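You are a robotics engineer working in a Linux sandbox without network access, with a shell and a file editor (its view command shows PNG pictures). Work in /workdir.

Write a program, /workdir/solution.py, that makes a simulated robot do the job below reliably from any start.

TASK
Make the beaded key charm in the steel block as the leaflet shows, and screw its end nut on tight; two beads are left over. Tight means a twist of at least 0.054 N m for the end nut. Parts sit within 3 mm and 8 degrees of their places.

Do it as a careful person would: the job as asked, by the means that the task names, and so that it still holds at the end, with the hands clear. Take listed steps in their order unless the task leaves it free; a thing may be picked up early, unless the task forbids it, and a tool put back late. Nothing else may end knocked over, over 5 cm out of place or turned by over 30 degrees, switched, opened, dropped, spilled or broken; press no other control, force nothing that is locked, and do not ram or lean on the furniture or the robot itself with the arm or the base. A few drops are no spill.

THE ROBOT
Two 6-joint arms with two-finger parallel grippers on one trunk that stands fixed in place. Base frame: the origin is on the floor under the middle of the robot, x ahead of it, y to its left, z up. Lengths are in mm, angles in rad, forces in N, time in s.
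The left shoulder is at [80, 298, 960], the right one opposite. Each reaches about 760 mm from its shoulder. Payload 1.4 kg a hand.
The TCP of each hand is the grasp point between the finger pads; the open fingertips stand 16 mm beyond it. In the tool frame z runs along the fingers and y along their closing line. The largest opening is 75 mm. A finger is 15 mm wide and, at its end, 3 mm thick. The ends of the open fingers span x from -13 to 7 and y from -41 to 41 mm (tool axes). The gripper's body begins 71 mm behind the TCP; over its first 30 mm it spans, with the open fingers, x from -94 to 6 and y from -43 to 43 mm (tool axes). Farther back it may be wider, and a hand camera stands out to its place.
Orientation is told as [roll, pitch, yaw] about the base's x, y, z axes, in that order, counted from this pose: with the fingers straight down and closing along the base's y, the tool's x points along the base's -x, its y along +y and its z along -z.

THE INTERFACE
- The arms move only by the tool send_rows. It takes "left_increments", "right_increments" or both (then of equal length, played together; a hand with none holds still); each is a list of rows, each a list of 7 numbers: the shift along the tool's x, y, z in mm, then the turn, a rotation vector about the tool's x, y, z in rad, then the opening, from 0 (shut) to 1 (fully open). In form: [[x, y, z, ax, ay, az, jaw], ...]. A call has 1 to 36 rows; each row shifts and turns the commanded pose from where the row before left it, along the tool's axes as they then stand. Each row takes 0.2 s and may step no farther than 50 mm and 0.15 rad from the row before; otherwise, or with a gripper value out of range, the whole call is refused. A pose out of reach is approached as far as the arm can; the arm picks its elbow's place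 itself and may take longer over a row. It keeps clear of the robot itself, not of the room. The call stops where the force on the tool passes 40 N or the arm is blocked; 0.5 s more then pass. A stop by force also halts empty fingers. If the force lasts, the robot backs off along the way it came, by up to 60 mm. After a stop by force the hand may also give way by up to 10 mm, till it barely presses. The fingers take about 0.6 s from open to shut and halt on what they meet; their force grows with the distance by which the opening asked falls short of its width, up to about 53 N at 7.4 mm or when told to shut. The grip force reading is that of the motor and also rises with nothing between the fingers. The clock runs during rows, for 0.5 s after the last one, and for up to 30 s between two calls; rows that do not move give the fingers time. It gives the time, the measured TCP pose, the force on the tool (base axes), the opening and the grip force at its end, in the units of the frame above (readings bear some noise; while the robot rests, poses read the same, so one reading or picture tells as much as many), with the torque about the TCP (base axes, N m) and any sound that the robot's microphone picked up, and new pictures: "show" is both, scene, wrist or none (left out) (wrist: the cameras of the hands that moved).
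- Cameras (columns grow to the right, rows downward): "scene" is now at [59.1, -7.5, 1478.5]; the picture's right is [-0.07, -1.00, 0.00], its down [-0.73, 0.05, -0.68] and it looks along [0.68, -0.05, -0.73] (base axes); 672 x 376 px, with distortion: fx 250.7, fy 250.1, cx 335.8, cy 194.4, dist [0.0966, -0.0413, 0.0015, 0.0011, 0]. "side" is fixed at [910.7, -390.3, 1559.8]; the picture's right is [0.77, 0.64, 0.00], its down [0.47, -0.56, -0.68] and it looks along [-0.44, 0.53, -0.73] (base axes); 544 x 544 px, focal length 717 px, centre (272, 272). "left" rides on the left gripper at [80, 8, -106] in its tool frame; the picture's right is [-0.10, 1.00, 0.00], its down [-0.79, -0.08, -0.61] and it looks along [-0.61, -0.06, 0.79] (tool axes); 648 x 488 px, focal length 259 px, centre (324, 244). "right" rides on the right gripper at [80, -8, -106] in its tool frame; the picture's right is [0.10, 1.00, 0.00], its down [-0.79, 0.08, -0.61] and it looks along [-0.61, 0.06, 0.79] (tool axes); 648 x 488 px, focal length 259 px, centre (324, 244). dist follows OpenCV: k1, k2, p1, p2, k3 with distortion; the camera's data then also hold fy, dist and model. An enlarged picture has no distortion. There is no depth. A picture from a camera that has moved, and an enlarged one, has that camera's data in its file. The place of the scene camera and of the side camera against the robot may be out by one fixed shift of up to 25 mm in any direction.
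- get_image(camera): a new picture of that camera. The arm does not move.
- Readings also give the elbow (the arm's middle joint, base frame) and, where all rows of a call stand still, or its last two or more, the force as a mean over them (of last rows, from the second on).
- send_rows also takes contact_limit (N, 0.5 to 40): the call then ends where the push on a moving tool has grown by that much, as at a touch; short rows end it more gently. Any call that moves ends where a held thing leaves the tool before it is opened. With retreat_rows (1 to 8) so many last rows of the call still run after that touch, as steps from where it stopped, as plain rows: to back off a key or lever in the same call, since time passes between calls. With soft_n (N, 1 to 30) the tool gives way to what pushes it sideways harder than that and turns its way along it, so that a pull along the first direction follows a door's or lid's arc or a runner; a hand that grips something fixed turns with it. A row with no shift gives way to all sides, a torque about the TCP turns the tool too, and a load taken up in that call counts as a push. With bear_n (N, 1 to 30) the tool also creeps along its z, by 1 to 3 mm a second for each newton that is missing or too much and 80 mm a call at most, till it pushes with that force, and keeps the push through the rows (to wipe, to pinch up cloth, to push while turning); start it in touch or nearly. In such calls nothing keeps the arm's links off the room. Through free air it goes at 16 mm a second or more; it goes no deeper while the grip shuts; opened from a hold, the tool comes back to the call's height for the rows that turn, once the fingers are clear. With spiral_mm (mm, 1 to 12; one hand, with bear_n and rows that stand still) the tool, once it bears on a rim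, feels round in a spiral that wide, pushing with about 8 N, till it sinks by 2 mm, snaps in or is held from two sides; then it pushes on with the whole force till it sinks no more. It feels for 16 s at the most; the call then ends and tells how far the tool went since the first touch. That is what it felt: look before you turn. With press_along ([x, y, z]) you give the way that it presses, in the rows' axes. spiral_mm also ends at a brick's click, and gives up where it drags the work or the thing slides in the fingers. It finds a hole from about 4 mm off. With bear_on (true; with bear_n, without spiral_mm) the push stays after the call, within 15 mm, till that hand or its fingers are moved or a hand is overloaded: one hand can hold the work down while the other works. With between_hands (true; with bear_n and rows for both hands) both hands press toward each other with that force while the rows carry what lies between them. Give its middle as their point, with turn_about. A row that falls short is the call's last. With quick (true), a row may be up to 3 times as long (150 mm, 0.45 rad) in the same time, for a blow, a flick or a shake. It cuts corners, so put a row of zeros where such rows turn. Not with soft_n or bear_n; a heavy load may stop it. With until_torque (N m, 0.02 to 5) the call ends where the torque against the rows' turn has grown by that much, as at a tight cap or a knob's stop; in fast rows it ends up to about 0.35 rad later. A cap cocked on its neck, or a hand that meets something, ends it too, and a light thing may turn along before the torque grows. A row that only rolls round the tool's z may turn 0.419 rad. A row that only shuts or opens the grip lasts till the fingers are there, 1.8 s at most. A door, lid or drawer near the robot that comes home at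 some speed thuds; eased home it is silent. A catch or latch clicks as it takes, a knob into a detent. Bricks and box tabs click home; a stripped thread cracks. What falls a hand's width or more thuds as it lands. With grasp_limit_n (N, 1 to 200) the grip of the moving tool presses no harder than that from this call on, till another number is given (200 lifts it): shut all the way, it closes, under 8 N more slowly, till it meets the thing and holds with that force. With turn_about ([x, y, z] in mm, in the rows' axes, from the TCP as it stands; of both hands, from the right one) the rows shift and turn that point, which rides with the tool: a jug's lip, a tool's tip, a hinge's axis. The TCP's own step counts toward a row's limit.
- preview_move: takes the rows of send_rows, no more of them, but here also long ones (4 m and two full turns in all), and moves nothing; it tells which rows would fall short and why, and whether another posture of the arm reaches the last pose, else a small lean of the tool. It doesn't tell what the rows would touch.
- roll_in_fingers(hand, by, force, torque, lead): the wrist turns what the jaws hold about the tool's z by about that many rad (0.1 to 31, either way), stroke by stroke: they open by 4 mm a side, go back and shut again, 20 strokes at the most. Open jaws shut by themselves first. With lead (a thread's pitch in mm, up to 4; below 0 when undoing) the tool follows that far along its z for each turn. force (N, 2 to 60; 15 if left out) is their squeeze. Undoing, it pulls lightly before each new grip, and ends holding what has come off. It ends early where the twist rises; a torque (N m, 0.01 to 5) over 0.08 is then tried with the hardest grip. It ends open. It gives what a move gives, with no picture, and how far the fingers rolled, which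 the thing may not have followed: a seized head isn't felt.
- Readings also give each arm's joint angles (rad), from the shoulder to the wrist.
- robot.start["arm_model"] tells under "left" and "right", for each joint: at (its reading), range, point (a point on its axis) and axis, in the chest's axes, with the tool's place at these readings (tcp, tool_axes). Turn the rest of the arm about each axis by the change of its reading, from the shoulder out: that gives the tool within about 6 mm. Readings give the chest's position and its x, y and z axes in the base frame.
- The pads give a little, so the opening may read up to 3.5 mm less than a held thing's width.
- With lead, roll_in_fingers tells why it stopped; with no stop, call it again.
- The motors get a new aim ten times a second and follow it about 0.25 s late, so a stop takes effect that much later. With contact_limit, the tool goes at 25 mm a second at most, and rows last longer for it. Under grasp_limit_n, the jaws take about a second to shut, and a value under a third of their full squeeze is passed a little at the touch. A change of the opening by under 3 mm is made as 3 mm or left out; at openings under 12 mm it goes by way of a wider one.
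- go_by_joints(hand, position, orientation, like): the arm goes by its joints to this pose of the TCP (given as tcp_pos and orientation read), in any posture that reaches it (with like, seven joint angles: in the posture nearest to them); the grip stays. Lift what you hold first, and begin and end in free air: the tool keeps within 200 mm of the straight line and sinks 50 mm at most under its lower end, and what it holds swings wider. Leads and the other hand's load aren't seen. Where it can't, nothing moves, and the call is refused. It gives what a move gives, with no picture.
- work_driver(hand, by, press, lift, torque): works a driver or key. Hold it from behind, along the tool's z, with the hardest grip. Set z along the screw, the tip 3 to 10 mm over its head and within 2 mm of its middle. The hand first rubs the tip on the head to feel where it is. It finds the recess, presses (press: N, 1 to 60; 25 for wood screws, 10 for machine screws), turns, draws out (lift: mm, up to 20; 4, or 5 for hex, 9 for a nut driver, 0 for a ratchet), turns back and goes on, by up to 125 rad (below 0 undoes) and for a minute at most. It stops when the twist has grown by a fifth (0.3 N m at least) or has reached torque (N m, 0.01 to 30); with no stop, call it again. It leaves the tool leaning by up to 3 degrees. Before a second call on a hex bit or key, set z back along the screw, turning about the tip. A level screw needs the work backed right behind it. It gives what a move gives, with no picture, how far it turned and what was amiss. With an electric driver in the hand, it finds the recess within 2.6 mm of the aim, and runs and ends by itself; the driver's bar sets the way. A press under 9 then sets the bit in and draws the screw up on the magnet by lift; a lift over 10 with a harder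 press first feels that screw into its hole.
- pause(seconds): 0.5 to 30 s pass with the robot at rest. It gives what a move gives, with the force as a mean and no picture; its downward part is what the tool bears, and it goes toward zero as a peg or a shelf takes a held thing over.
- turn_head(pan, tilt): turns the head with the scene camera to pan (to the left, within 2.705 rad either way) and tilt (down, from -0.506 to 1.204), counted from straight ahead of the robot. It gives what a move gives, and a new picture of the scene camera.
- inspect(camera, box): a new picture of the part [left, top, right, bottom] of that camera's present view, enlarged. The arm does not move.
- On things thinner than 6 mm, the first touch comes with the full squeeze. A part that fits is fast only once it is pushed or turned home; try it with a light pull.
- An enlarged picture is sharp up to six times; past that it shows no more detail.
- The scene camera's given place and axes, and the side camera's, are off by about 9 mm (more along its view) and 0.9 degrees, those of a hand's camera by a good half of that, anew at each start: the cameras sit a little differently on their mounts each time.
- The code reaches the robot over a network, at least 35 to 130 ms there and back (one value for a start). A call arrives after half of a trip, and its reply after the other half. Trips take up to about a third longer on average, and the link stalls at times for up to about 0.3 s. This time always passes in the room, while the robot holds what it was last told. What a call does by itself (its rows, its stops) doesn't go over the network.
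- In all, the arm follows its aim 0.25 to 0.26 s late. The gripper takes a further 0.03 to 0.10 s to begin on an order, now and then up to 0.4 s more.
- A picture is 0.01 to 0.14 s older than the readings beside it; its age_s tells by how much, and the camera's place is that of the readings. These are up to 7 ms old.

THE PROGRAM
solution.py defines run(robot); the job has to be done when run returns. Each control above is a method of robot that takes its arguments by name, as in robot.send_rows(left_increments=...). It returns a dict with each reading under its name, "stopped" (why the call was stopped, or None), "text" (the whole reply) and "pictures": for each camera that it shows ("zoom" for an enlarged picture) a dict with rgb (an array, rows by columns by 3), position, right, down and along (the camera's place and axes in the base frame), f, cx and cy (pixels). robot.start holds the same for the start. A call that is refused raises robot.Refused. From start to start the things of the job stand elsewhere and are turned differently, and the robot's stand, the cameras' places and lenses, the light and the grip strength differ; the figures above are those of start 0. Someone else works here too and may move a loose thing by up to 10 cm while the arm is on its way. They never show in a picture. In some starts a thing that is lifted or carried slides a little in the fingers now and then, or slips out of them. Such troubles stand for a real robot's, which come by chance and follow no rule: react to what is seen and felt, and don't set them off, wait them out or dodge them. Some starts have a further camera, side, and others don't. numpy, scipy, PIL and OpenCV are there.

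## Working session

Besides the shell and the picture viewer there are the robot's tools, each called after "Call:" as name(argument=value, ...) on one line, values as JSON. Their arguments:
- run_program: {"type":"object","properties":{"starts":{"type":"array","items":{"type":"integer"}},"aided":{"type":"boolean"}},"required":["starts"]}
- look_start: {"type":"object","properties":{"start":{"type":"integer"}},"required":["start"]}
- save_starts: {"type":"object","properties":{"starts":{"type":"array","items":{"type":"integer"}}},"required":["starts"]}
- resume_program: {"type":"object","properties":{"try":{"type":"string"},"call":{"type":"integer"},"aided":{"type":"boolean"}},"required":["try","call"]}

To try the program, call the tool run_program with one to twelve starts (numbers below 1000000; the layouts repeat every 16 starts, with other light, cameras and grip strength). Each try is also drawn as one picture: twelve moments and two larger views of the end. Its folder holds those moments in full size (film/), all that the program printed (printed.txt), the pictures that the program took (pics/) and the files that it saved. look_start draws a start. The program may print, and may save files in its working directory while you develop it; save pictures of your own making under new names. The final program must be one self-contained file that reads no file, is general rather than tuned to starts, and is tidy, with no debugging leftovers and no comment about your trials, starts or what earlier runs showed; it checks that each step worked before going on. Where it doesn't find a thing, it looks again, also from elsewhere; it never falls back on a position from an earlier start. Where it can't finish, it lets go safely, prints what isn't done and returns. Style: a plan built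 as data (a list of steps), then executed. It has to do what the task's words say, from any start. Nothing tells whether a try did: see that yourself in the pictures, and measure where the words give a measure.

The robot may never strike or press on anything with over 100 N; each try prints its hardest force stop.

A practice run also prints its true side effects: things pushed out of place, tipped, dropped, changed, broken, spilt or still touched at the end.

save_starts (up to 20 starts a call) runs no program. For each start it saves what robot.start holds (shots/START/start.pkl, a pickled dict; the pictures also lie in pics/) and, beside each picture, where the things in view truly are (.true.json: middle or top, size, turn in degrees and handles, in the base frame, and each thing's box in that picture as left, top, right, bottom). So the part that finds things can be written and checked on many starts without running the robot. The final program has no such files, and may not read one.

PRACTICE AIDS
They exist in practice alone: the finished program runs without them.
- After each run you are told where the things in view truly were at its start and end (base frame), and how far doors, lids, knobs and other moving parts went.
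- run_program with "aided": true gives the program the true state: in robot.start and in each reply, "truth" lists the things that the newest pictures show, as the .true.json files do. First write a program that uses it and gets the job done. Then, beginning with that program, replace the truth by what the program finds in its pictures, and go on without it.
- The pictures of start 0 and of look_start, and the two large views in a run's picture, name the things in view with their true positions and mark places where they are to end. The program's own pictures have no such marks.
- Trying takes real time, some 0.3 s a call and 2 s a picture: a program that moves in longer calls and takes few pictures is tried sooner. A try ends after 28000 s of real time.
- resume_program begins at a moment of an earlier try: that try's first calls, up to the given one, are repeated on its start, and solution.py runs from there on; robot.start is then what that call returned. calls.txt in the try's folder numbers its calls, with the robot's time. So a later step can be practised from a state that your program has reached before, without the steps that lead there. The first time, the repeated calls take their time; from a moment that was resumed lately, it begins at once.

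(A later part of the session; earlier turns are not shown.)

```bash
cd /workdir; cat src/60_room.py src/70_arm.py
```

```text
# ---------------------------------------------------------------------------------- what is where

# Across a finger, from its tip back: z, least x, greatest x, thickness (tool axes).
FINGER = np.array([(16, -5.5, 6, 2), (10, -11, 6.5, 3), (3, -17, 7, 4), (-5, -24, 7.5, 5), (-15, -34, 8, 6.5),
                   (-28, -49, 9.5, 12), (-42, -72, 11, 18), (-56, -95, 12, 26), (-70, -95, 12, 30)], float)
# The rest of the hand as balls: x, y, z, radius.
HAND = np.array([(x, y, -88, 20) for x in (-80, -55, -30, -5) for y in (-40, 0, 40)]
                + [(-44, 0, z, 34) for z in (-120, -150, -180)] + [(x, 0, -122, 16) for x in (5, 30, 55)]
                + [(86, y, -117, 19) for y in (-8, 8)], float)
LINK_RADIUS = 42.0
TRUNK = [[0, 0, 0, 190, 400, 0, 885], [0, 0, 0, 0, 0, 70, 2000]]


def finger_points(rows, opening, side, step):
    return np.array([(x, side * (opening / 2 + y), z) for z, low, high, thickness in rows
                     for x in np.linspace(low, high, int((high - low) / step(z)) + 2) for y in (0, thickness)])


def finger_solids(opening, side):
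    return [finger_points(rows, opening, side, lambda z: 100) for rows in (FINGER[:5], FINGER[4:])]


@lru_cache
def hand_balls(opening):
    fingers = np.concatenate([finger_points(FINGER, opening, side, lambda z: 7 + (16 - z) / 4) for side in (1, -1)])
    return np.concatenate([np.c_[fingers, np.clip(-fingers[:, 2] / 15, 0, 4)], HAND])


def gaps(points, prisms):
    """How far points are from prisms that stand on the floor: x, y, heading, half length and width, rounding, top."""
    x, y, angle, length, width, rounding, top = np.asarray(prisms, np.float32).T
    points = points.astype(np.float32)[..., None, :]
    dx, dy = points[..., 0] - x, points[..., 1] - y
    a, b = np.abs(dx * np.cos(angle) + dy * np.sin(angle)) - length, np.abs(dy * np.cos(angle) - dx * np.sin(angle)) - width
    beside = np.hypot(np.maximum(a, 0), np.maximum(b, 0)) + np.minimum(np.maximum(a, b), 0) - rounding
    above = points[..., 2] - top
    return (np.hypot(np.maximum(beside, 0), np.maximum(above, 0)) + np.minimum(np.maximum(beside, above), 0)).min(-1)


def box(pose, length, width, height):
    return [*pose.p[:2], heading(pose.R[:, 0]), length / 2, width / 2, 0, TABLE + height]


def post(place, radius, top):
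    return [*place[:2], 0, 0, 0, radius, top]


@dataclass(eq=False)
class Part:
    """A part on the table, or in a hand (then its pose is in the tool's axes)."""
    kind: Kind
    pose: Pose

    def prisms(self):
        if self.kind is BAR:
            return [post(p, 9 if z < 10 else 4, p[2] + 4) for z in range(-12, 114, 10) for p in [self.pose.at(z * UP)]]
        points = self.pose.place(self.kind.points)
        return [post(self.pose.p, norm((points - self.pose.p)[:, :2]).max(), points[:, 2].max())]

    @property
    def standing(self):
        return self.kind is BAR and self.pose.z[2] > 0.9

    @property
    def middle(self):
        return self.pose.at(45 * UP * (self.kind is BAR))

    def balls(self):
        if self.kind is BAR:
            return np.array([(*self.pose.at(z * UP), 9 if z < 10 else 3) for z in range(-8, 114, 12)])
        return np.array([(*self.pose.p, norm(self.kind.points).max())])


@dataclass
class Room:
    """The things as they were last seen. stack lists what is in the block, from the bar up."""
    landmarks: list = field(default_factory=list)
    leaflet: Pose = None
    stand: np.ndarray = None
    parts: list = field(default_factory=list)
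    strays: list = field(default_factory=list)
    stack: list = field(default_factory=list)

    @property
    def block(self):
        return self.landmarks[0][1]

    @property
    def seat(self):
        """The bar's pose when it is in the slot."""
        return self.block.moved(BLOCK_SIZE[2] * UP)

    @property
    def filled(self):
        """How high the beads reach over the seat."""
        return COLLAR + sum(kind.height for kind in self.stack[1:])

    def update_landmarks(self, found):
        """Takes over the poses of those landmarks that have been moved."""
        for k, (shape, known) in enumerate(self.landmarks):
            seen = min((pose for other, pose in found if other is shape), key=lambda pose: norm(pose.p - known.p))
            if norm(seen.p - known.p) > 5 or abs(dot(seen.R[:, 0], known.R[:, 1])) > 0.05:
                self.landmarks[k] = shape, seen

    def board_under(self, point):
        return min((pose for _, pose in self.landmarks[1:]), key=lambda pose: norm(pose.p - point))

    def place_of(self, kind):
        """The pose that the next part will have."""
        return self.seat.moved(UP * (0 if kind is BAR else NUT_STARTS if kind is NUT else self.filled + kind.height / 2))

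    def ground(self):
        return [[0, 0, 0, 3000, 3000, 0, TABLE]] + [box(pose, *BOARD_SIZE) for _, pose in self.landmarks[1:]]

    def level(self, points):
        """The height of the table or board under points."""
        on_board = gaps(points * [1, 1, 0], self.ground()[1:]) < -1.5
        return TABLE + BOARD_SIZE[2] * on_board

    def resting(self, kind, pose):
        """The pose lowered or raised until the part just lies on the ground."""
        points = pose.place(kind.points)
        return pose.moved((self.level(points) - points[..., 2]).max(-1)[..., None] * UP)

    def grounded(self, kind, seen, doubt):
        """Where on the last line of sight a part lies, by its size (good to doubt mm), the other views and the ground."""
        R = seen.poses.R[0]
        if kind is not BAR and abs(R[2, 2]) > np.cos(rad(9)):
            R = swing(R[:, 2], np.sign(R[2, 2]) * UP) @ R
        places = Pose(seen.poses.p[-1] + np.arange(-30, 30, 0.25)[:, None] * seen.sights[-1], R)
        off = places.p[:, None] - seen.poses.p
        along = dot(off, seen.sights)
        misfit = ((along / doubt) ** 2 + dot(off, off) - along ** 2).sum(1)
        height = (places.p - self.resting(kind, places).p)[:, 2]
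        return places[(misfit + np.minimum((height / 1.2) ** 2, 9)).argmin()]

    def grey(self, views):
        """The colour of the bare table in these views."""
        x, y = grid(np.arange(-150, 111, 10), np.arange(-400, 401, 10))
        points = self.block.p + np.stack([x, y, 0 * x], 1)
        points = points[gaps(points, self.ground()[1:]) > 12]
        return np.median(np.concatenate([sample(view.rgb, view.project(points))[view.shows(points)] for view in views]), 0)

    def obstacles(self, without=None):
        """All that stands on the ground, the robot's trunk, and fences to both sides."""
        prisms = TRUNK + [[0, 1080 * s, 0, 2000, 500, 0, 2000] for s in (1, -1)]
        if self.landmarks:
            prisms.append(box(self.block, *BLOCK_SIZE))
        if not self.parts:
            prisms += [box(pose, *BOARD_SIZE[:2], 150) for _, pose in self.landmarks[1:] if not self.stack]
        if self.leaflet is not None:
            prisms += [box(self.leaflet @ Pose([back + 90, 0, 0]), 180, 430, height)
                       for back, height in ((-3, 30), (5, 90), (22, 160), (42, 290))]
        if self.stand is not None:
            prisms.append(box(Pose(self.stand, self.board_under(self.stand).R), 32, 16, 18))
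        if self.stack:
            prisms += [post(self.seat.p, 2.5, self.seat.p[2] + ROD)]
            heights = self.seat.p[2] + COLLAR + np.cumsum([0] + [kind.height for kind in self.stack[1:]])
            prisms += [post(self.seat.p, max(kind.width / 2, 8), top) for kind, top in zip(self.stack, heights)]
        prisms += [post(place, 12, TABLE + 26) for place in self.strays]
        return prisms + [prism for part in self.parts if part is not without for prism in part.prisms()]

    def rod_top(self):
        """The upper end of the rod with the beads that are near it; its origin is the rod's tip."""
        solids, low = [], COLLAR - ROD
        for kind in self.stack[1:]:
            if low > -45:
                solids += [solid + (low + kind.height / 2) * UP for solid in kind.shape.solids]
            low += kind.height
        return Shape(solids + [rod(max(low, -40), 0)])

    def backdrop(self):
        """The solids that a search of the table has to leave out."""
        solids = [self.block.place(BLOCK.solids[0])]
        if self.leaflet is not None:
            solids.append(self.leaflet.place(np.array([(0, 210, 0), (0, -210, 0), (90, 210, 290), (90, -210, 290)], float)))
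        if self.stack:
            solids += [self.seat.place(lathe([(14, 0), (14, self.filled)])), self.seat.place(rod(0))]
        return solids


# ---------------------------------------------------------------------------------- moving an arm

MOST_ROWS = 36
ROW_SHIFT, ROW_TURN = 38.0, 0.13


class Slipped(Trouble):
    """The part has left the fingers."""


def read_pose(reply, side):
    roll, pitch, yaw = reply[side + '_orientation']
    return Pose(reply[side + '_tcp_pos'], about(2, yaw) @ about(1, pitch) @ about(0, roll) @ DOWNWARD)


def zoom_box(lens, uv, least):
    """The box of a camera's picture, of the same shape as the whole, that takes in these pixels."""
    size = np.array(lens['rgb'].shape[1::-1], float)
    share = np.clip(((uv.max(0) - uv.min(0)) / size).max(), least / size[0], 1)
    corner = np.clip((uv.max(0) + uv.min(0) - share * size) / 2, 0, (1 - share) * size)
    return [int(v) for v in np.r_[corner, corner + share * size]]


def around(point, radius):
    return point + radius * np.r_[EYE, -EYE]


class Arm:
    """One arm with its hand and camera. Poses are true ones, unless they are called read or sent."""

    def __init__(self, robot, side, room):
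        self.robot, self.side, self.room = robot, side, room
        self.other = self.held = None
        picture = robot.start['pictures'][side]
        self.lens = picture
        self.calibration = Calibration(side, read_pose(robot.start, side).inverse() @ camera_pose(picture))
        self.grey = None
        self.jaw = robot.start[side + '_opening']
        self.note(robot.start)
        self.anchor()
        if norm(turn_of(self.read.R @ DOWNWARD)) < 0.08:
            self.sent = Pose(self.read.p, DOWNWARD)

    def note(self, reply):
        self.read = read_pose(reply, self.side)
        self.q = joints_for(self.side, self.read)
        self.opening, self.squeeze = reply[self.side + '_opening'], reply[self.side + '_finger_force']
        self.moment = np.array(reply[self.side + '_moment'])

    def anchor(self):
        """Takes the arm to be commanded to where it is. bias is what is added to a command to make it come true."""
        self.sent, self.bias, self.target = self.read, Pose(np.zeros(3)), self.tool

    @property
    def tool(self):
        return self.calibration.tool(self.q)

    @property
    def camera(self):
        return self.calibration.camera(self.q)

    @property
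    def load(self):
        return self.tool @ self.held.pose

    def grips(self, kind):
        return self.squeeze > 2.5 and self.opening > 0.25 * kind.thinnest

    def command(self, path, pace=1.0, still=1, **options):
        """Runs through a list of joint angles."""
        rows = []
        for q in path:
            exact = tool_at(self.side, q)
            start, end = self.sent, Pose(exact.p + self.bias.p, self.bias.R @ exact.R)
            count = int(max(norm(end.p - start.p) / ROW_SHIFT, norm(turn_of(start.R.T @ end.R)) / ROW_TURN) / pace) + 1
            for k in range(1, count + 1):
                pose = start.toward(end, k / count)
                step, self.sent = self.sent.inverse() @ pose, pose
                rows.append([*step.p, *turn_of(step.R)])
            self.target = self.calibration.tool(q)
        rows = [[*map(float, row), float(np.clip(self.jaw / FULL_OPENING, 0, 1))] for row in rows + [[0] * 6] * still]
        for first in range(0, len(rows), MOST_ROWS):
            reply = self.robot.send_rows(**{self.side + '_increments': rows[first:first + MOST_ROWS]}, **options)
            self.note(reply)
            if reply['stopped']:
                self.anchor()
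            if self.held and not self.grips(self.held.kind):
                name, self.held = self.held.kind.name, None
                raise Slipped(f'the {name} has slipped from the fingers')
            if reply['stopped']:
                if 'until_torque' in options:
                    return reply
                raise Trouble(f'the {self.side} arm was stopped: {reply["stopped"]}')
        return reply

    def move(self, *poses, **options):
        """Moves straight from pose to pose."""
        path = [self.calibration.joints(pose) for pose in poses]
        if any(joint_room(q) < -0.02 for q in path):
            raise Trouble(f'the {self.side} arm cannot reach there')
        if self.distance_to_other(np.array(path), self.opening, self.held).min() < 12:
            self.other.park()
        return self.command(path, **options)

    def steer(self, goal, gain, way=np.zeros(3)):
        """Corrects the coming commands by a share of what the tool is off the goal, except along the way."""
        off = goal.p - self.tool.p
        self.bias = Pose(self.bias.p + gain * (off - way * dot(off, way)),
                         turn(0.7 * gain * turn_of(goal.R @ self.tool.R.T)) @ self.bias.R)

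    def settle(self, goal, within, way=np.zeros(3), tries=3):
        for _ in range(tries):
            off = goal.p - self.tool.p
            if norm(off - way * dot(off, way)) < within and norm(turn_of(goal.R @ self.tool.R.T)) < 0.015 * within:
                break
            self.steer(goal, 0.6, way)
            self.move(goal.moved(way * dot(self.target.p - goal.p, way)), still=0)

    def creep(self, goal, way, step, guided=0.0, press=7.0):
        """Goes along the way to the goal in short steps, steered by the readings but for the last guided mm.

        Gives the distance that is left, if something holds the tool back by press mm.
        """
        least_lag = 8.0
        for _ in range(40):
            left, lag = dot(goal.p - self.tool.p, way), dot(self.target.p - self.tool.p, way)
            least_lag = min(least_lag, max(lag, 5.0))
            if left < 0.6 or lag > least_lag + press:
                break
            if left > guided:
                self.steer(goal, 0.5, way)
            self.move(goal.moved(way * (lag - left + min(step, left))), still=0)
        return left

    def open(self, opening):
        self.held, self.jaw = None, min(opening, FULL_OPENING)
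        self.command([], still=2)

    def close(self, force):
        self.jaw = 0.0
        self.command([], still=2, grasp_limit_n=force)

    # ------------------------------------------------------------------ keeping clear

    def balls(self, q, opening, held=None):
        """The forearm, the hand and what it holds as balls, at these joint angles: centres and radii."""
        local = hand_balls(round(opening))
        local = local if held is None else np.concatenate([local, held.balls()])
        (_, elbow, wrist, flange), _ = arm_chain(self.side, q + self.calibration.offsets)
        links = np.stack([elbow + share * (wrist - elbow) for share in (0, 0.25, 0.5, 0.75, 1)] + [flange], -2)
        return (np.concatenate([self.calibration.tool(q).place(local[:, :3]), links], -2),
                np.r_[local[:, 3], np.full(6, LINK_RADIUS)])

    def clearance(self, q, prisms, opening, held=None):
        centres, radii = self.balls(q, opening, held)
        return (gaps(centres, prisms) - radii).min(-1)

    def distance_to_other(self, q, opening, held=None):
        centres, radii = self.balls(q, opening, held)
        theirs, their_radii = self.other.balls(self.other.q, self.other.opening, self.other.held)
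        apart = cdist(centres.reshape(-1, 3), theirs) - their_radii
        return (apart.min(1).reshape(centres.shape[:-1]) - radii).min(-1)

    def leg(self, start, end):
        """Joint angles from start to end, about a row apart."""
        a, b = tool_at(self.side, start), tool_at(self.side, end)
        size = max(np.abs(end - start).max() / 0.11, norm(b.p - a.p) / 30, norm(turn_of(a.R.T @ b.R)) / 0.11)
        return start + np.linspace(0, 1, int(size) + 2)[1:, None] * (end - start)

    def route(self, end):
        """A path of joint angles to end that keeps clear of everything: straight, or by way of raised poses."""
        prisms, opening = self.room.ground() + self.room.obstacles(), max(self.opening, self.jaw)

        def room_at(q):
            return np.minimum(self.clearance(q, prisms, opening, self.held), self.distance_to_other(q, opening, self.held) - 12)

        def detours(q):
            tool = self.calibration.tool(q)
            up, back = grid((35, 70, 120, 180), (0, 60, 130))
            outward = unit((tool.p - arm_base(self.side)) * [1, 1, 0])
            raised = self.calibration.joints(tool.moved(up[:, None] * UP - back[:, None] * outward))
            return [q] + list(raised[joint_room(raised) > 0.03])

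        ends = [(tool_at(self.side, q).p, room_at(q)) for q in (self.q, end)]
        if ends[1][1] < 0:
            return None

        @lru_cache(None)
        def clear(start, stop):
            path = self.leg(np.array(start), np.array(stop))
            path = np.concatenate([path, (path + np.r_[[start], path[:-1]]) / 2])
            tips = tool_at(self.side, path).p
            needed = np.minimum(16, np.min([room - 1.5 + 0.15 * np.maximum(norm(tips - p) - 35, 0) for p, room in ends], 0))
            return bool((room_at(path) >= needed).all())

        ready = self.calibration.joints(Pose([290, 300 * SIDES[self.side], 1010], hand(0.0, 0.4)))
        routes = [[self.q, a, *via, b, end] for a in detours(self.q) for b in detours(end) for via in ([], [ready])]
        for stops in sorted(routes, key=lambda stops: np.abs(np.diff(stops, axis=0)).max(1).sum()):
            legs = [(a, b) for a, b in zip(stops, stops[1:]) if a is not b]
            if all(clear(tuple(a), tuple(b)) for a, b in legs):
                return np.concatenate([self.leg(a, b) for a, b in legs])
        return None

    def travel(self, goal, jaw=None, **options):
        """Takes the tool to a pose through free air; the other arm makes way if it has to."""
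        end = self.calibration.joints(goal)
        if joint_room(end) < 0:
            raise Trouble(f'the {self.side} arm cannot reach there')
        self.jaw = self.jaw if jaw is None else jaw
        path = self.route(end)
        if path is None and not self.other.held and not self.other.parked:
            self.other.park()
            path = self.route(end)
        if path is None:
            raise Trouble(f'the {self.side} arm finds no free way')
        reply = self.command(path, **options)
        self.steer(goal, 0.3)
        return reply

    @property
    def parking(self):
        return Pose([235, 440 * SIDES[self.side], 1000], DOWNWARD)

    @property
    def parked(self):
        return norm(self.tool.p - self.parking.p) < 40

    def park(self):
        if not self.parked:
            path = self.route(self.calibration.joints(self.parking))
            if path is None:
                raise Trouble(f'the {self.side} arm finds no free way back')
            self.command(path)

    # ------------------------------------------------------------------ looking

    def view(self, picture):
        """A picture of this hand's camera, without the hand's own fingers and the other hand's nearer one."""
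        view = View.of(picture, self.camera)
        nearer = np.sign(self.other.tool.local(view.pose.p)[1])
        view.cover([self.tool.place(solid) for side in (1, -1) for solid in finger_solids(self.opening, side)], 0.5)
        return view.cover([self.other.tool.place(solid) for solid in finger_solids(self.other.opening, nearer)], 1.5)

    def faces(self, point):
        """Whether a point is near, and in the part of the picture beyond the fingertips."""
        u, v, depth = self.camera.local(point)
        return 0 < depth < 330 and abs(u / depth) < 0.7 and -0.8 < v / depth < -0.15

    def sees_colour(self, kind, seen):
        """Whether the last view, one of this hand, shows the colour of that kind of part."""
        return kind is BAR or colour_misfit(kind, colour_at(seen.views[-1], seen.poses.p[-1], self.grey)) < 5

    def photo(self, points):
        """An enlarged picture of these points."""
        uv = View.of(self.lens, self.camera).project(points)
        return self.view(self.robot.inspect(camera=self.side, box=zoom_box(self.lens, uv, 108))['pictures']['zoom'])


class Head:
    """The head and its camera; error is how that camera truly sits against its given pose."""

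    def __init__(self, robot):
        self.robot, self.error = robot, np.zeros(6)
        self.lens = self.aimed = None

    def aim(self, pan, tilt):
        if self.aimed != (pan, tilt):
            self.aimed, self.lens = (pan, tilt), self.robot.turn_head(pan=pan, tilt=tilt)['pictures']['scene']

    @property
    def given(self):
        return camera_pose(self.lens)

    def photo(self, point, width):
        """An enlarged picture round a point; width is that of the view over its distance."""
        lens, pose = self.lens, self.given.nudged(self.error)
        flat = pose.local(point)[:2] / pose.local(point)[2]
        flat = flat * np.polyval([lens['dist'][1], lens['dist'][0], 1], dot(flat, flat))
        part = zoom_box(lens, lens['f'] * flat[None] + [lens['cx'], lens['cy']], width * lens['f'])
        return View.of(self.robot.inspect(camera='scene', box=part)['pictures']['zoom'], pose)
```

```bash
cd /workdir; cat src/80_plan.py
```

```text
# ---------------------------------------------------------------------------------- choosing grips and poses

# Where between the fingers the middle of a part may lie, from the safest hold to the shallowest (tool axes).
HOLDS = np.array([(0, 0, 9), (1, 0, 11), (2, 0, 12.5), (3.3, 0, 14), (4.3, 0, 15)])
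HOLD_COST = np.array([0, 0.1, 0.4, 1.0, 2.2])
FLIP = Pose(np.zeros(3), about(0, np.pi))
HOVER = 11.0
RELAY_COST = 3.5
FIRST_TURN = rad(70)


def reach_cost(arm, tool):
    room = joint_room(arm.calibration.joints(tool))
    return np.where(room > 0.07, (np.maximum(0.3 - room, 0) / 0.17) ** 2, np.inf)


def excess(value, free, scale):
    return (np.maximum(value - free, 0) / scale) ** 2


def lean_of(tool):
    return np.degrees(np.arctan2(-tool.R[..., 2, 0], -tool.R[..., 2, 2]))


def low_end(kind):
    """How far under its origin a part ends."""
    return -kind.points[:, 2].min()


def closing_lines(part):
    """The ways to close on a part: tool axes, the point between the fingers, the width there and a cost."""
    kind, pose = part.kind, part.pose
    level = swing(UP, unit(pose.z + [1e-6, 0, 0])) @ about(2, heading(pose.z))
    across = level @ hand(*grid(rad(np.arange(0, 360, 10)), rad(np.arange(-180, 180, 7.5))))
    if kind is BAR:
        return [(across, pose.at(z * UP), kind.width, cost) for z, cost in ((48, 0), (90, 2))]
    flip, spin = grid(rad([90, -90]), rad(np.arange(0, 360, 15)))
    return [(across, pose.p, 2 * norm(kind.points[:, :2]).max(), 0), (level @ about(2, spin) @ about(0, flip), pose.p, kind.height, 1)]


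def grips(arm, part, ground, obstacles):
    """All ways in which an arm can take a part: the tool's poses, the openings and what speaks against each."""
    found = []
    for axes, centre, width, cost in closing_lines(part):
        axes = axes[(axes[:, 2, 2] < -0.6) & (np.abs(axes[:, 2, 1]) < 0.45)]
        axes = axes[np.isfinite(reach_cost(arm, Pose(centre - rotate(axes, HOLDS[1]), axes)))]
        tools = Pose(centre - rotate(axes[:, None], HOLDS), axes[:, None])
        cost = cost + HOLD_COST + reach_cost(arm, tools) + reach_cost(arm, tools.moved(60 * UP)) + (axes[:, None, 2, 1] / 0.2) ** 2

        def clear(tools, opening, prisms):
            balls = hand_balls(round(opening))
            return (gaps(tools.place(balls[:, :3]), prisms) - balls[:, 3]).min(-1)

        cost[clear(tools, width, ground) < 0.8] = np.inf
        best = np.arange(len(axes)), cost.argmin(1)
        tools, cost = tools[best][np.isfinite(cost[best])], cost[best][np.isfinite(cost[best])]
        for gap, narrow in ((6.5, 0), (3.5, 1.2)):
            room = np.minimum(*(clear(tools, opening, obstacles) for opening in (width, width + 2 * gap)))
            fits = (room > 1.5) & (clear(tools, width + 2 * gap, ground) > 0.5)
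            found.append((tools.p[fits], tools.R[fits], np.full(fits.sum(), width + 2 * gap),
                          (cost + narrow + excess(-room, -7, 4))[fits]))
    places, axes, openings, costs = map(np.concatenate, zip(*found))
    return Pose(places, axes), openings, costs


def deliveries(arm, kind, holds):
    """For parts that lie so in the tool: the tool's poses over the place where they go, and their costs."""
    spins = about(2, rad([0, 180] if kind is BAR else np.arange(0, 360, 10)))
    places = arm.room.seat @ Pose((HOVER + low_end(kind) + ROD * (kind is not BAR)) * UP, spins)
    if not kind.one_way:
        places = Pose(places.p[0], np.concatenate([places.R, places.R @ FLIP.R]))
    tools = places[None] @ holds.inverse()[:, None]
    cost = np.full(tools.p.shape[:-1], np.inf)
    likely = (np.abs(tools.R[..., 2, 1]) < 0.3) & (lean_of(tools) > -35) & (lean_of(tools) < 105)
    over, under = tools[likely], tools[likely].moved(-30 * UP)
    cost[likely] = (reach_cost(arm, over) + reach_cost(arm, under) + excess(np.abs(lean_of(over) - 40), 10, 20)
                    + 0.3 * ((heading(-over.R[..., 0] + over.z) / rad(40) + 1.6 * SIDES[arm.side]) ** 2)
                    + np.where(under.at(HAND[-1, :3])[:, 2] < TABLE + 40, np.inf, 0))
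    if kind is NUT:
        cost[likely] += reach_cost(arm, under.turned(about(2, -FIRST_TURN), arm.room.seat.p))
    return tools, cost


def direct_costs(arm, part, ground, obstacles):
    """The grips on a part, and what each costs with the part taken straight to its place."""
    tools, openings, costs = grips(arm, part, ground, obstacles)
    return tools, openings, costs, costs + deliveries(arm, part.kind, tools.inverse() @ part.pose)[1].min(1, initial=np.inf)


def free_spots(arm):
    """A few places on bare, even ground where the arm can put a part down."""
    room = arm.room
    x, y = grid(np.arange(-135, 61, 15), np.arange(-330, 331, 15))
    points = room.block.p + np.stack([x, y, 0 * x], 1)
    distance = norm((points - arm_base(arm.side))[:, :2])
    even = np.abs(gaps(points * [1, 1, 0], room.ground()[1:])) > 26
    space = np.minimum(gaps(points, room.obstacles()), 75)
    merit, spots = np.where(even & (space > 35), space - 0.4 * np.abs(distance - 350), -np.inf), []
    while len(spots) < 3 and np.isfinite(merit.max()):
        spots.append(points[merit.argmax()])
        merit[norm(points - spots[-1]) < 65] = -np.inf
    return [np.r_[spot[:2], room.level(spot)] for spot in spots]


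@lru_cache(maxsize=2000)
def prospect(arm, kind, spot, yaw, tilt):
    """What it will cost to take a part to its place from a spot, where its axis has this heading and tilt."""
    part = Part(kind, arm.room.resting(kind, Pose(spot, about(2, rad(yaw)) @ about(1, rad(tilt)))))
    floor = [[0, 0, 0, 3000, 3000, 0, spot[2]]]
    return direct_costs(arm, part, floor, [post(spot, 1, 0)])[3].min(initial=12.0)


def set_down(arm, kind, holds):
    """The best way to put a part down that lies in the tool in one of these ways, to take it afresh.

    Gives the cost for each of the holds, and the tool's pose.
    """
    room, axes = arm.room, hand(*grid(rad(np.arange(0, 360, 15)), rad(np.arange(-30, 46, 15))))
    best, poses = np.full(len(holds), np.inf), [None] * len(holds)
    turned = axes @ holds.R[:, None]
    tilt = degrees_between(turned[..., 2], UP)
    rest = np.round(tilt / 90) * 90
    which, how = np.nonzero((np.abs(tilt - rest) < 17) & ((rest == 90) | (kind is not BAR)))
    tilt, rest, turned = tilt[which, how], rest[which, how], turned[which, how]
    yaw = np.round(np.degrees(heading(turned[..., 2])) / 15) * 15 % (360 if kind.one_way else 180) * (rest == 90)
    balls = hand_balls(round(kind.width + 12))
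    for spot in free_spots(arm):
        tools = room.resting(kind, Pose(spot, turned)).moved(UP) @ holds[which].inverse()
        drop = np.maximum(spot[2] + 1 - (tools.place(balls[:, :3])[..., 2] - balls[:, 3]).min(-1), 0)
        tools = tools.moved(drop[:, None] * UP)
        cost = reach_cost(arm, tools) + reach_cost(arm, tools.moved(50 * UP)) + (drop / 3) ** 2 + ((tilt - rest) / 17) ** 2
        for k in np.flatnonzero(cost < 8):
            cost[k] += prospect(arm, kind, tuple(spot), yaw[k], rest[k] if kind.one_way else rest[k] % 180)
            if cost[k] < best[which[k]] and arm.clearance(arm.calibration.joints(tools[k]), room.obstacles(), kind.width + 12) > 6:
                best[which[k]], poses[which[k]] = cost[k], tools[k]
    return best, poses


@dataclass
class Grip:
    arm: Arm
    part: Part
    tool: Pose
    opening: float
    cost: float

    @property
    def way(self):
        """The direction of approach: as nearly downward as the fingers can slide past the part."""
        closing = self.tool.R[:, 1]
        return unit(closing * closing[2] - UP)

    def before(self, distance):
        return self.tool.moved(-distance * self.way)


def best_grip(arms, parts, like=None):
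    """The best grip on one of these parts, with a preference for one like an earlier choice."""
    room, options = arms[0].room, []
    found = [(arm, part, *direct_costs(arm, part, room.ground(), room.obstacles(part))) for arm in arms for part in parts]
    best_direct = min(direct.min(initial=np.inf) for *_, direct in found)
    for arm, part, tools, openings, costs, totals in found:
        if best_direct > RELAY_COST + 1 and len(tools):
            some = np.argsort(costs + 0.3 * np.cos(np.arange(len(costs))))[:120]
            onward = set_down(arm, part.kind, tools[some].inverse() @ part.pose)[0]
            totals[some] = np.minimum(totals[some], costs[some] + RELAY_COST + onward)
        if like is not None and len(tools):
            totals = totals + np.minimum(2 * norm(turn_of(tools.R @ like.tool.R.T)), 1)
        totals = totals + norm(part.pose.p - arm_base(arm.side)) / 300
        options += [Grip(arm, part, tools[k], openings[k], totals[k]) for k in np.argsort(totals)[:1]]
    grip = min(options, key=lambda grip: grip.cost, default=None)
    if grip is None or not np.isfinite(grip.cost):
        raise Trouble(f'no hand can get hold of the {parts[0].kind.name}')
    return grip


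def viewpoint(arm, point, beside, angle, slope, near):
    """A pose from which the arm's camera has a free view of a point.

    It looks down by about slope degrees, and about angle degrees off the line of sight beside; near are joint angles.
    """
    yaw, lean, distance = grid(rad(np.arange(-150, 151, 10)), rad(np.arange(-15, 76, 7.5)), (200, 240, 290, 350))
    axes = hand(yaw, lean)
    sight = rotate(axes, about(1, rad(-21))[:, 2])
    tools = Pose(point - distance[:, None] * sight - rotate(axes, arm.calibration.eye.p), axes)
    q = arm.calibration.joints(tools)
    cost = (reach_cost(arm, tools) + ((degrees_between(sight, beside) - angle) / 11) ** 2 + ((distance - 200) / 90) ** 2
            + ((90 - degrees_between(sight, -UP) - slope) / 15) ** 2 + np.nan_to_num(np.abs(q - near).max(1)))
    prisms = arm.room.ground() + arm.room.obstacles()
    order = np.argsort(cost)[:min(np.isfinite(cost).sum(), 400)]
    for k in order:
        line = point - np.arange(45, distance[k], 12)[:, None] * sight[k]
        theirs, radii = arm.other.balls(arm.other.q, arm.other.opening)
        if (arm.clearance(q[k], prisms, arm.jaw) > 22 and gaps(line, prisms).min() > 11
                and (not arm.other.held or arm.distance_to_other(q[k], arm.jaw) > 35 and (cdist(line, theirs) - radii).min() > 13)):
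            return tools[k]
    raise Trouble(f'the {arm.side} hand finds no free view')


def stations(arm, count=6):
    """Joint angles of very different poses, high over the table, from which the camera shows the block and a board."""
    sign, block = SIDES[arm.side], arm.room.block.p
    board = max((pose.p for _, pose in arm.room.landmarks[1:]), key=lambda p: sign * p[1])
    x, y, z, yaw, lean, roll = grid(np.arange(240, 481, 40), sign * np.arange(-40, 321, 60), (945, 1010),
                                    rad(np.arange(-120, 121, 20)), rad(np.arange(0, 61, 15)), rad([-15, 0, 15]))
    tools = Pose(np.stack([x, y, z], 1), hand(yaw, lean, roll))
    q, cameras = arm.calibration.joints(tools), tools @ arm.calibration.eye
    usable = (joint_room(q) > 0.15) & (x < block[0] + 20)
    for point, margin in ((block, 0.17), (board, 0.13)):
        local = cameras.inverse().at(point)
        u, v = (local[:, :2] / local[:, 2:]).T
        usable &= (local[:, 2] > 0) & (np.abs(u) < 1) & (np.abs(v + 0.55) < 0.39 - margin) & (norm(local) < 430)
        usable &= unit(point - cameras.p)[:, 2] < -0.5
    usable[usable] = arm.clearance(q[usable], arm.room.obstacles(), FULL_OPENING) > 25
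    q, weight = q[usable], np.array([1.5, 1.5, 1.5, 1, 1, 0.6])
    if len(q) < count:
        raise Trouble(f'the {arm.side} hand cannot be brought to see the block')
    chosen, tour = [q[norm((q - q.mean(0)) * weight).argmax()]], [arm.q]
    while len(chosen) < count:
        chosen.append(q[cdist(q * weight, np.array(chosen) * weight).min(1).argmax()])
    while chosen:
        tour.append(chosen.pop(np.abs(np.array(chosen) - tour[-1]).max(1).argmin()))
    return tour[1:]


def stroke(arm, nut):
    """The tool's pose at the start of the longest clockwise stroke that the arm can make on the nut, and its angle."""
    step, prisms, options = rad(5), arm.room.ground() + arm.room.obstacles(), []
    for lean in (42, 35, 50, 25):
        axes = hand(np.arange(np.pi, -np.pi, -step), rad(lean))
        tools = Pose(nut - rotate(axes, [0, 0, 10.5]), axes)
        q = arm.calibration.joints(tools)
        usable = joint_room(q) > 0.14
        usable[usable] = arm.clearance(q[usable], prisms, 40) > 9
        ends = np.flatnonzero(np.diff(np.r_[0, usable, 0])).reshape(-1, 2)
        for first, last in ends:
            spare = max(last - first - 27, 0)
            options.append((tools[first + spare // 2], (last - first - 1 - spare) * step, abs(lean - 42) / 60))
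    if not options:
        return None, 0.0
    return max(options, key=lambda option: option[1] - option[2])[:2]
```

```bash
cd /workdir; cat src/90_job.py src/95_run.py
```

```text
# ---------------------------------------------------------------------------------- the job

TABLE_MIDDLE = np.array([540.0, 20.0, TABLE])
NEAR_TILES = [(x, y, 0) for x in (75, -100) for y in (270, 0, -270)]
BEAD_GRIP, NUT_GRIP, BAR_GRIP = 14.0, 22.0, 45.0
TIGHT = 0.13


class Job:
    def __init__(self, robot):
        self.room, self.head = Room(), Head(robot)
        self.arms = [Arm(robot, side, self.room) for side in SIDES]
        self.arms[0].other, self.arms[1].other = self.arms[::-1]
        self.ruled_out, self.offered, self.surveyed = [], False, False

    @property
    def holder(self):
        return next((arm for arm in self.arms if arm.held), None)

    def park(self):
        for arm in sorted(self.arms, key=lambda arm: -SIDES[arm.side] * arm.tool.p[1]):
            arm.park()

    # ------------------------------------------------------------------ finding things

    def overview(self):
        """A head picture of the table with the block and the boards in it."""
        for pan, tilt, width in ((0.0, 1.0, 1.25), (0.15, 0.9, 1.7), (-0.15, 1.1, 1.7)):
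            self.head.aim(pan, tilt)
            view = self.head.photo(TABLE_MIDDLE + [30, 0, 0], width)
            found = find_landmarks(view, TABLE_MIDDLE)
            if found:
                return view, found
        raise Trouble('the block and the boards are not to be seen')

    def tiles(self, offsets):
        return [self.head.photo(self.room.block.p + offset, 0.42) for offset in offsets]

    def calibrate(self):
        """Measures the head camera and both arms against the block and the boards."""
        room, head = self.room, self.head
        self.park()
        overview, found = self.overview()
        from_head = [Sighting(None, None, head.given, [edges for *_, edges in found])]
        room.landmarks, head.error, *_ = adjust(from_head, [landmark[:2] for landmark in found], {})
        from_head += [Sighting(None, None, head.given, fit_landmarks(view, room.landmarks, (5, 3, 2))[0])
                      for view in self.tiles(NEAR_TILES)]
        room.landmarks, head.error, *_ = adjust(from_head, room.landmarks, {})
        overview.pose = head.given.nudged(head.error)
        room.leaflet = find_leaflet(overview, room.block)

        shots = []
        for arm in self.arms:
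            for q in stations(arm):
                reply = arm.travel(arm.calibration.tool(q), FULL_OPENING, show='wrist')
                shots.append((arm.side, arm.q, reply['pictures'][arm.side]))
            arm.park()
        fitted = {arm.side: Calibration(arm.side, find_eye([p for side, _, p in shots if side == arm.side], arm.calibration.eye))
                  for arm in self.arms}
        for matcher in (register, lambda view, landmarks: fit_landmarks(view, landmarks, (4, 2.5, 1.5))):
            from_hands = [Sighting(side, q, None, matcher(beyond_fingers(p, fitted[side].camera(q)), room.landmarks)[0])
                          for side, q, p in shots]
            room.landmarks, head.error, fitted, agreement = adjust(from_hands + from_head, room.landmarks, fitted)
        for arm in self.arms:
            own = [(q, p, share) for (side, q, p), share in zip(shots, agreement) if side == arm.side]
            if sum(share > 4 for *_, share in own) < len(own) - 1:
                raise Trouble(f'the pictures of the {arm.side} hand do not agree')
            arm.calibration = fitted[arm.side]
            arm.grey = room.grey([beyond_fingers(p, arm.calibration.camera(q)) for q, p, _ in own])

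    def survey(self):
        """Finds all parts that are not yet in place."""
        room = self.room
        self.park()
        overview, found = self.overview()
        room.update_landmarks([landmark[:2] for landmark in found])
        room.leaflet = find_leaflet(overview, room.block)
        grey = room.grey([overview])
        spots = distinct([spot for view in self.tiles(NEAR_TILES) for spot in round_spots(view.cover(room.backdrop(), 2), grey)])
        kinds = CHARM[len(room.stack) + bool(self.holder):] + LEFT_OVER
        room.parts = []
        if kinds[0] is BAR:
            seen = find_standing_bar(spots)
            if seen:
                room.stand = room.grounded(BAR, seen, 30).p
                room.parts.append(Part(BAR, Pose(room.stand, seen.poses.R[0] @ room.board_under(room.stand).R)))
            kinds = kinds[1:]
        if room.stand is not None:
            spots = [s for s in spots if norm(np.cross(room.stand - s.place, unit(s.place - s.view.pose.p))) > 14]
        room.parts += [Part(kind, room.grounded(kind, seen, 30))
                       for kind, seen in zip(kinds, identify(spots, kinds, self.ruled_out)) if seen]
        room.strays = [s.place for s in spots
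                       if s.roundness > 0.25 and all(norm(s.place - part.pose.p) > 16 for part in room.parts)]
        self.surveyed = True

    def locate(self, kind):
        for _ in range(2):
            if not self.surveyed:
                self.survey()
            parts = [part for part in self.room.parts if part.kind is kind]
            if parts:
                return parts
            self.surveyed, self.ruled_out = False, []
        raise Trouble(f'the {kind.name} is not to be found')

    def examine(self, arm, part, views):
        """Takes a close look at a part, to go with the views so far, and corrects its pose."""
        kind, pose, reach = part.kind, part.pose, 7 if views else 14
        shape, turns = kind.shape, kind.turns
        if kind is BAR:
            shape, turns = (STANDING_BAR, pose.R[None]) if part.standing else (shape, pose.R @ about(2, rad(np.arange(0, 180, 15))))
        points = pose.place(kind.points)
        views = views + [arm.photo(np.concatenate([points + shift for shift in around(0, reach + 4)]))]
        seen = observe(views, shape, Pose(pose.p, turns), reach, 0.04 if kind is BAR else 0.12)
        if seen.quality.min() < 0.22 or not arm.sees_colour(kind, seen):
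            self.ruled_out.append((kind, pose.p))
            raise Trouble(f'the {kind.name} is not where it was seen')
        part.pose = self.room.grounded(kind, seen, 4)
        return views

    # ------------------------------------------------------------------ taking parts

    def pick_up(self, kind):
        grip = best_grip(self.arms, self.locate(kind))
        arm, part, hover = grip.arm, grip.part, grip.before(65)
        arm.jaw = grip.opening
        sight = unit(part.middle - (hover @ arm.calibration.eye).p)
        arm.travel(viewpoint(arm, part.middle, sight, 32, 50, arm.calibration.joints(hover)))
        views = self.examine(arm, part, [])
        grip = best_grip([arm], [part], grip)
        for _ in range(3):
            arm.travel(grip.before(65), grip.opening)
            views = self.examine(arm, part, views[-1:])
            grip = best_grip([arm], [part], grip)
            if norm(turn_of(grip.tool.R @ arm.tool.R.T)) < 0.5:
                break
        arm.travel(grip.before(18), grip.opening)
        arm.settle(grip.before(18), 1.2, grip.way)
        arrived = arm.creep(grip.tool, grip.way, 6, press=3) < 3.5
        if arrived:
            arm.close(BAR_GRIP if kind is BAR else BEAD_GRIP)
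        if not arrived or not arm.grips(kind) or not 4 < grip.opening - arm.opening < 21:
            arm.open(grip.opening)
            arm.move(grip.before(45))
            raise Trouble(f'the fingers missed the {kind.name}')
        self.room.parts.remove(part)
        hold = arm.tool.inverse() @ part.pose
        arm.held = Part(kind, hold.moved(-arm.tool.local(part.middle) * EYE[1]))
        arm.move(grip.before(20), grip.before(45))

    def put_down(self, arm, tool):
        part = arm.held
        arm.travel(tool.moved(22 * UP))
        arm.settle(tool.moved(22 * UP), 2, -UP)
        arm.creep(tool, -UP, 6, press=2)
        pose = self.room.resting(part.kind, arm.load)
        arm.open(arm.opening + 13)
        self.room.parts.append(Part(part.kind, pose))
        arm.move(tool.moved(50 * UP))

    def take(self, kind):
        """Gets a part into a hand so that it can be put in its place; it may have to be laid down and taken anew."""
        for _ in range(4):
            if not self.holder:
                self.pick_up(kind)
            arm = self.holder
            direct = deliveries(arm, kind, arm.held.pose[None])[1].min()
            if direct < RELAY_COST + 1:
                return arm
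            (onward,), (tool,) = set_down(arm, kind, arm.held.pose[None])
            if direct < RELAY_COST + onward + 1:
                return arm
            if tool is None:
                break
            self.put_down(arm, tool)
        raise Trouble(f'the {kind.name} cannot be brought upright')

    # ------------------------------------------------------------------ putting parts in place

    def compare(self, arm, target, reach):
        """Measures the held part against the slot or the rod's tip, from both hands; gives where that target is."""
        kind, load = arm.held.kind, arm.load
        points = np.concatenate([around(load.p, 14 + reach), around(target, 10 + reach), around(target - 30 * UP, 14)])
        views = [arm.photo(points), arm.other.photo(points)]
        tilts = rad(np.arange(-30, 31, 5) if kind is BAR else np.arange(-180, 180, 15) if kind is NUT else np.arange(-60, 61, 15))
        spins = rad([-12, -6, 0, 6, 12] if kind is BAR else np.arange(0, 60, 15) if kind.faceted else [0])
        tilt, spin = grid(tilts, spins)
        guesses = load.turned(turn(tilt[:, None] * arm.tool.R[:, 1]), arm.tool.at(HOLDS[1])) @ Pose(np.zeros(3), about(2, spin))
        part = observe(views, BAR_FOOT if kind is BAR else kind.shape, guesses, reach, 0.08, 3)
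        for view, pose in zip(views, part.poses):
            view.cover([pose.place(kind.points)], 0.5)
        place = observe(views, OPEN_SLOT if kind is BAR else self.room.rod_top(), Pose(target[None], self.room.seat.R), reach, 0.02, 1)
        if min(*part.quality, *place.quality) < 0.2:
            raise Trouble(f'the {kind.name} and its place are not made out from both hands')
        centre = fuse(part.poses.p, part.sights, [4, 6], [0.2, 1.5])
        unmoved = kind.ball and degrees_between(load.z, part.poses.z[0]) < 14
        arm.held.pose = arm.tool.inverse() @ Pose(centre, load.R if unmoved else part.poses.R[0])
        places, heights = triangulate(place.poses.p - part.poses.p + centre, place.sights)
        return np.r_[places, np.clip(np.median([*heights, target[2]]), target[2] - 2, target[2] + 2)]

    def line_up(self, arm):
        """Holds the part just over its place. Gives the tool's pose at which it begins to go in, and the way in."""
        kind, seat, observer = arm.held.kind, self.room.seat, arm.other
        tools, costs = deliveries(arm, kind, arm.held.pose[None])
        over = tools[0, costs[0].argmin()]
        if (over @ arm.held.pose).z[2] < 0:
            arm.held.pose = arm.held.pose @ FLIP
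        arm.travel(over.moved(6 * UP))
        target = seat.p + ROD * UP * (kind is not BAR)
        height = target[2]
        observer.travel(viewpoint(observer, target, unit(target - arm.camera.p), *((80, 33) if kind is BAR else (128, 14)), observer.q))
        for reach in (10, 5, 5, 5, 5):
            target = self.compare(arm, np.r_[target[:2], height], reach)
            way = -UP if kind is BAR else unit(seat.p - target)
            axes = swing(arm.load.z, -way) @ arm.load.R
            if kind is BAR:
                axes = seat.R @ about(2, np.pi * (dot(axes[:, 0], seat.R[:, 0]) < 0))
            entry = Pose(target - low_end(kind) * way, axes) @ arm.held.pose.inverse()
            off, askew = entry.p - arm.tool.p, norm(turn_of(entry.R @ arm.tool.R.T))
            if askew > rad(40):
                raise Trouble(f'the {kind.name} lies wrongly in the fingers')
            if norm(np.cross(off, way)) < 3 and dot(off, way) < 14 and askew < rad(4):
                self.offered = True
                return entry, way
            arm.move(entry.moved(-7 * way), still=0)
            arm.settle(entry.moved(-7 * way), 1.0, way, 2)
        raise Trouble(f'the {kind.name} cannot be lined up')

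    def release(self, arm):
        arm.open(arm.opening + 16)
        arm.move(arm.target.moved(-45 * arm.target.z + 10 * UP))

    def withdraw(self, arm, entry, way):
        arm.move(entry.moved(-25 * way), pace=0.4)
        raise Trouble(f'the {arm.held.kind.name} does not go in its place')

    def seat_bar(self):
        arm = self.take(BAR)
        entry, way = self.line_up(arm)
        home = entry.moved(TAB * way)
        left = arm.creep(home, way, 3.5, guided=TAB - 1, press=3)
        for radius, twist in ((1.5, 2), (2.5, 4), (3, 7)):
            if left > 2:
                angles = np.linspace(0, 4 * np.pi, 17)
                circling = arm.target.turned(about(2, rad(twist) * np.sin(1.5 * angles)), arm.load.p)
                arm.move(*circling.moved(radius * about(2, angles)[..., 0]), arm.target)
                left = arm.creep(home, way, 3.5, guided=TAB + 5, press=3)
        if left > 2:
            self.withdraw(arm, entry, way)
        self.release(arm)

    def thread(self, kind):
        room, arm = self.room, self.take(kind)
        entry, way = self.line_up(arm)
        free = ROD - room.filled
        depths = np.arange(6, max(min(free - 2, 25), free - 25) + 0.1, 1)
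        q = arm.calibration.joints(entry.moved(depths[:, None] * way))
        usable = joint_room(q) > 0.03
        usable[usable] = arm.clearance(q[usable], room.ground() + room.obstacles(), arm.opening + 16) > 2.5
        depth = depths[max(np.cumprod(usable).sum() - 1, 0)]
        first = min(depth, 10)
        if arm.creep(entry.moved(first * way), way, 3.5, guided=first - 1, press=4) > first - 5:
            self.withdraw(arm, entry, way)
        arm.creep(entry.moved(depth * way), way, 15, guided=depth, press=4)
        self.release(arm)

    def start_nut(self):
        arm = self.take(NUT)
        entry, way = self.line_up(arm)
        if arm.creep(entry.moved(5 * way), way, 2.5, guided=4, press=2) > 3.5:
            self.withdraw(arm, entry, way)
        arm.other.park()
        self.turn_nut(arm, arm.load.p, FIRST_TURN)
        self.release(arm)

    def turn_nut(self, arm, nut, angle, **options):
        start = arm.target
        angles = np.linspace(0, -angle, int(abs(angle) / 0.12) + 2)[1:]
        return arm.move(*[start.turned(about(2, a), nut) for a in angles], still=0, **options)

    def in_place(self, kind):
        """Looks whether a part has got to its place, and if so takes note of that."""
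        if not self.offered or self.holder:
            return False
        pose = self.room.place_of(kind)
        guesses = pose @ Pose(np.zeros(3), about(2, rad(np.arange(0, 60, 15) if kind.faceted else [0])))
        for arm in sorted(self.arms, key=lambda arm: norm(arm.tool.p - pose.p)):
            if not arm.faces(pose.p):
                arm.travel(viewpoint(arm, pose.p, unit(pose.p - arm_base(arm.side)), 30, 25, arm.q))
            seen = observe([arm.photo(around(pose.p, 28))], SEATED_BAR if kind is BAR else kind.shape, guesses, 7, 0.03, 1)
            if seen.quality[0] > 0.25 and abs(seen.poses.p[0, 2] - pose.p[2]) < 4 and arm.sees_colour(kind, seen):
                self.room.stack.append(kind)
                self.offered = False
                return True
        return False

    def tighten(self):
        """Turns the nut stroke by stroke, until two strokes in a row are stopped by its twist."""
        nut = self.room.place_of(NUT).p
        arm, start, angle = max(((arm, *stroke(arm, nut)) for arm in self.arms), key=lambda option: option[2])
        if angle < rad(30):
            raise Trouble('no hand can turn the nut')
        arm.other.park()
        arm.travel(start.moved(-40 * start.z), 32)
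        seen = observe([arm.photo(around(nut, 28))], NUT.shape, Pose(nut[None]), 7, 0.03, 1)
        turned, stops = 0.0, 0
        while stops < 2:
            if turned > 2 * np.pi * (THREAD_TURNS + 2):
                raise Trouble('the nut does not get tight')
            sunk = min(turned / (2 * np.pi), THREAD_TURNS) * PITCH * UP
            arm.move(start.moved(-sunk), still=0)
            arm.settle(start.moved(-sunk), 1.2)
            arm.close(NUT_GRIP)
            if abs(arm.opening - NUT.width) > 3.5:
                raise Trouble('the fingers missed the nut')
            before = arm.tool
            reply = self.turn_nut(arm, nut, angle, until_torque=TIGHT)
            done = -turn_of(arm.tool.R @ before.R.T)[2]
            turned += done
            stops = stops + 1 if reply['stopped'] else 0
            arm.open(32)
            self.turn_nut(arm, nut, -done)
        self.release(arm)


# ---------------------------------------------------------------------------------- the plan

@dataclass
class Step:
    """Something to do, and the part that has to be seen in its place afterwards, if any."""
    name: str
    action: object
    arguments: tuple = ()
    places: Kind = None


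PLAN = [
    Step('measure the robot against the block and the boards', Job.calibrate),
    Step('stand the bar in the block', Job.seat_bar, places=BAR),
    *[Step(f'thread the {bead.name}', Job.thread, (bead,), bead) for bead in BEADS],
    Step('start the end nut', Job.start_nut, places=NUT),
    Step('screw the end nut tight', Job.tighten),
    Step('take the hands away', Job.park),
]
ATTEMPTS = 8


def carry_out(job, step):
    for _ in range(ATTEMPTS):
        try:
            if step.places and job.in_place(step.places):
                return True
            job.offered = False
            step.action(job, *step.arguments)
            if not step.places or job.in_place(step.places):
                return True
            raise Trouble(f'the {step.places.name} is not seen in its place')
        except Trouble as trouble:
            print(f'{step.name}: {trouble}')
            job.surveyed = False
    return False


def run(robot):
    job = Job(robot)
    for done, step in enumerate(PLAN):
        if not carry_out(job, step):
            print('Not done:', '; '.join(step.name for step in PLAN[done:]))
            return
    print('The charm is made and its nut is tight.')
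```

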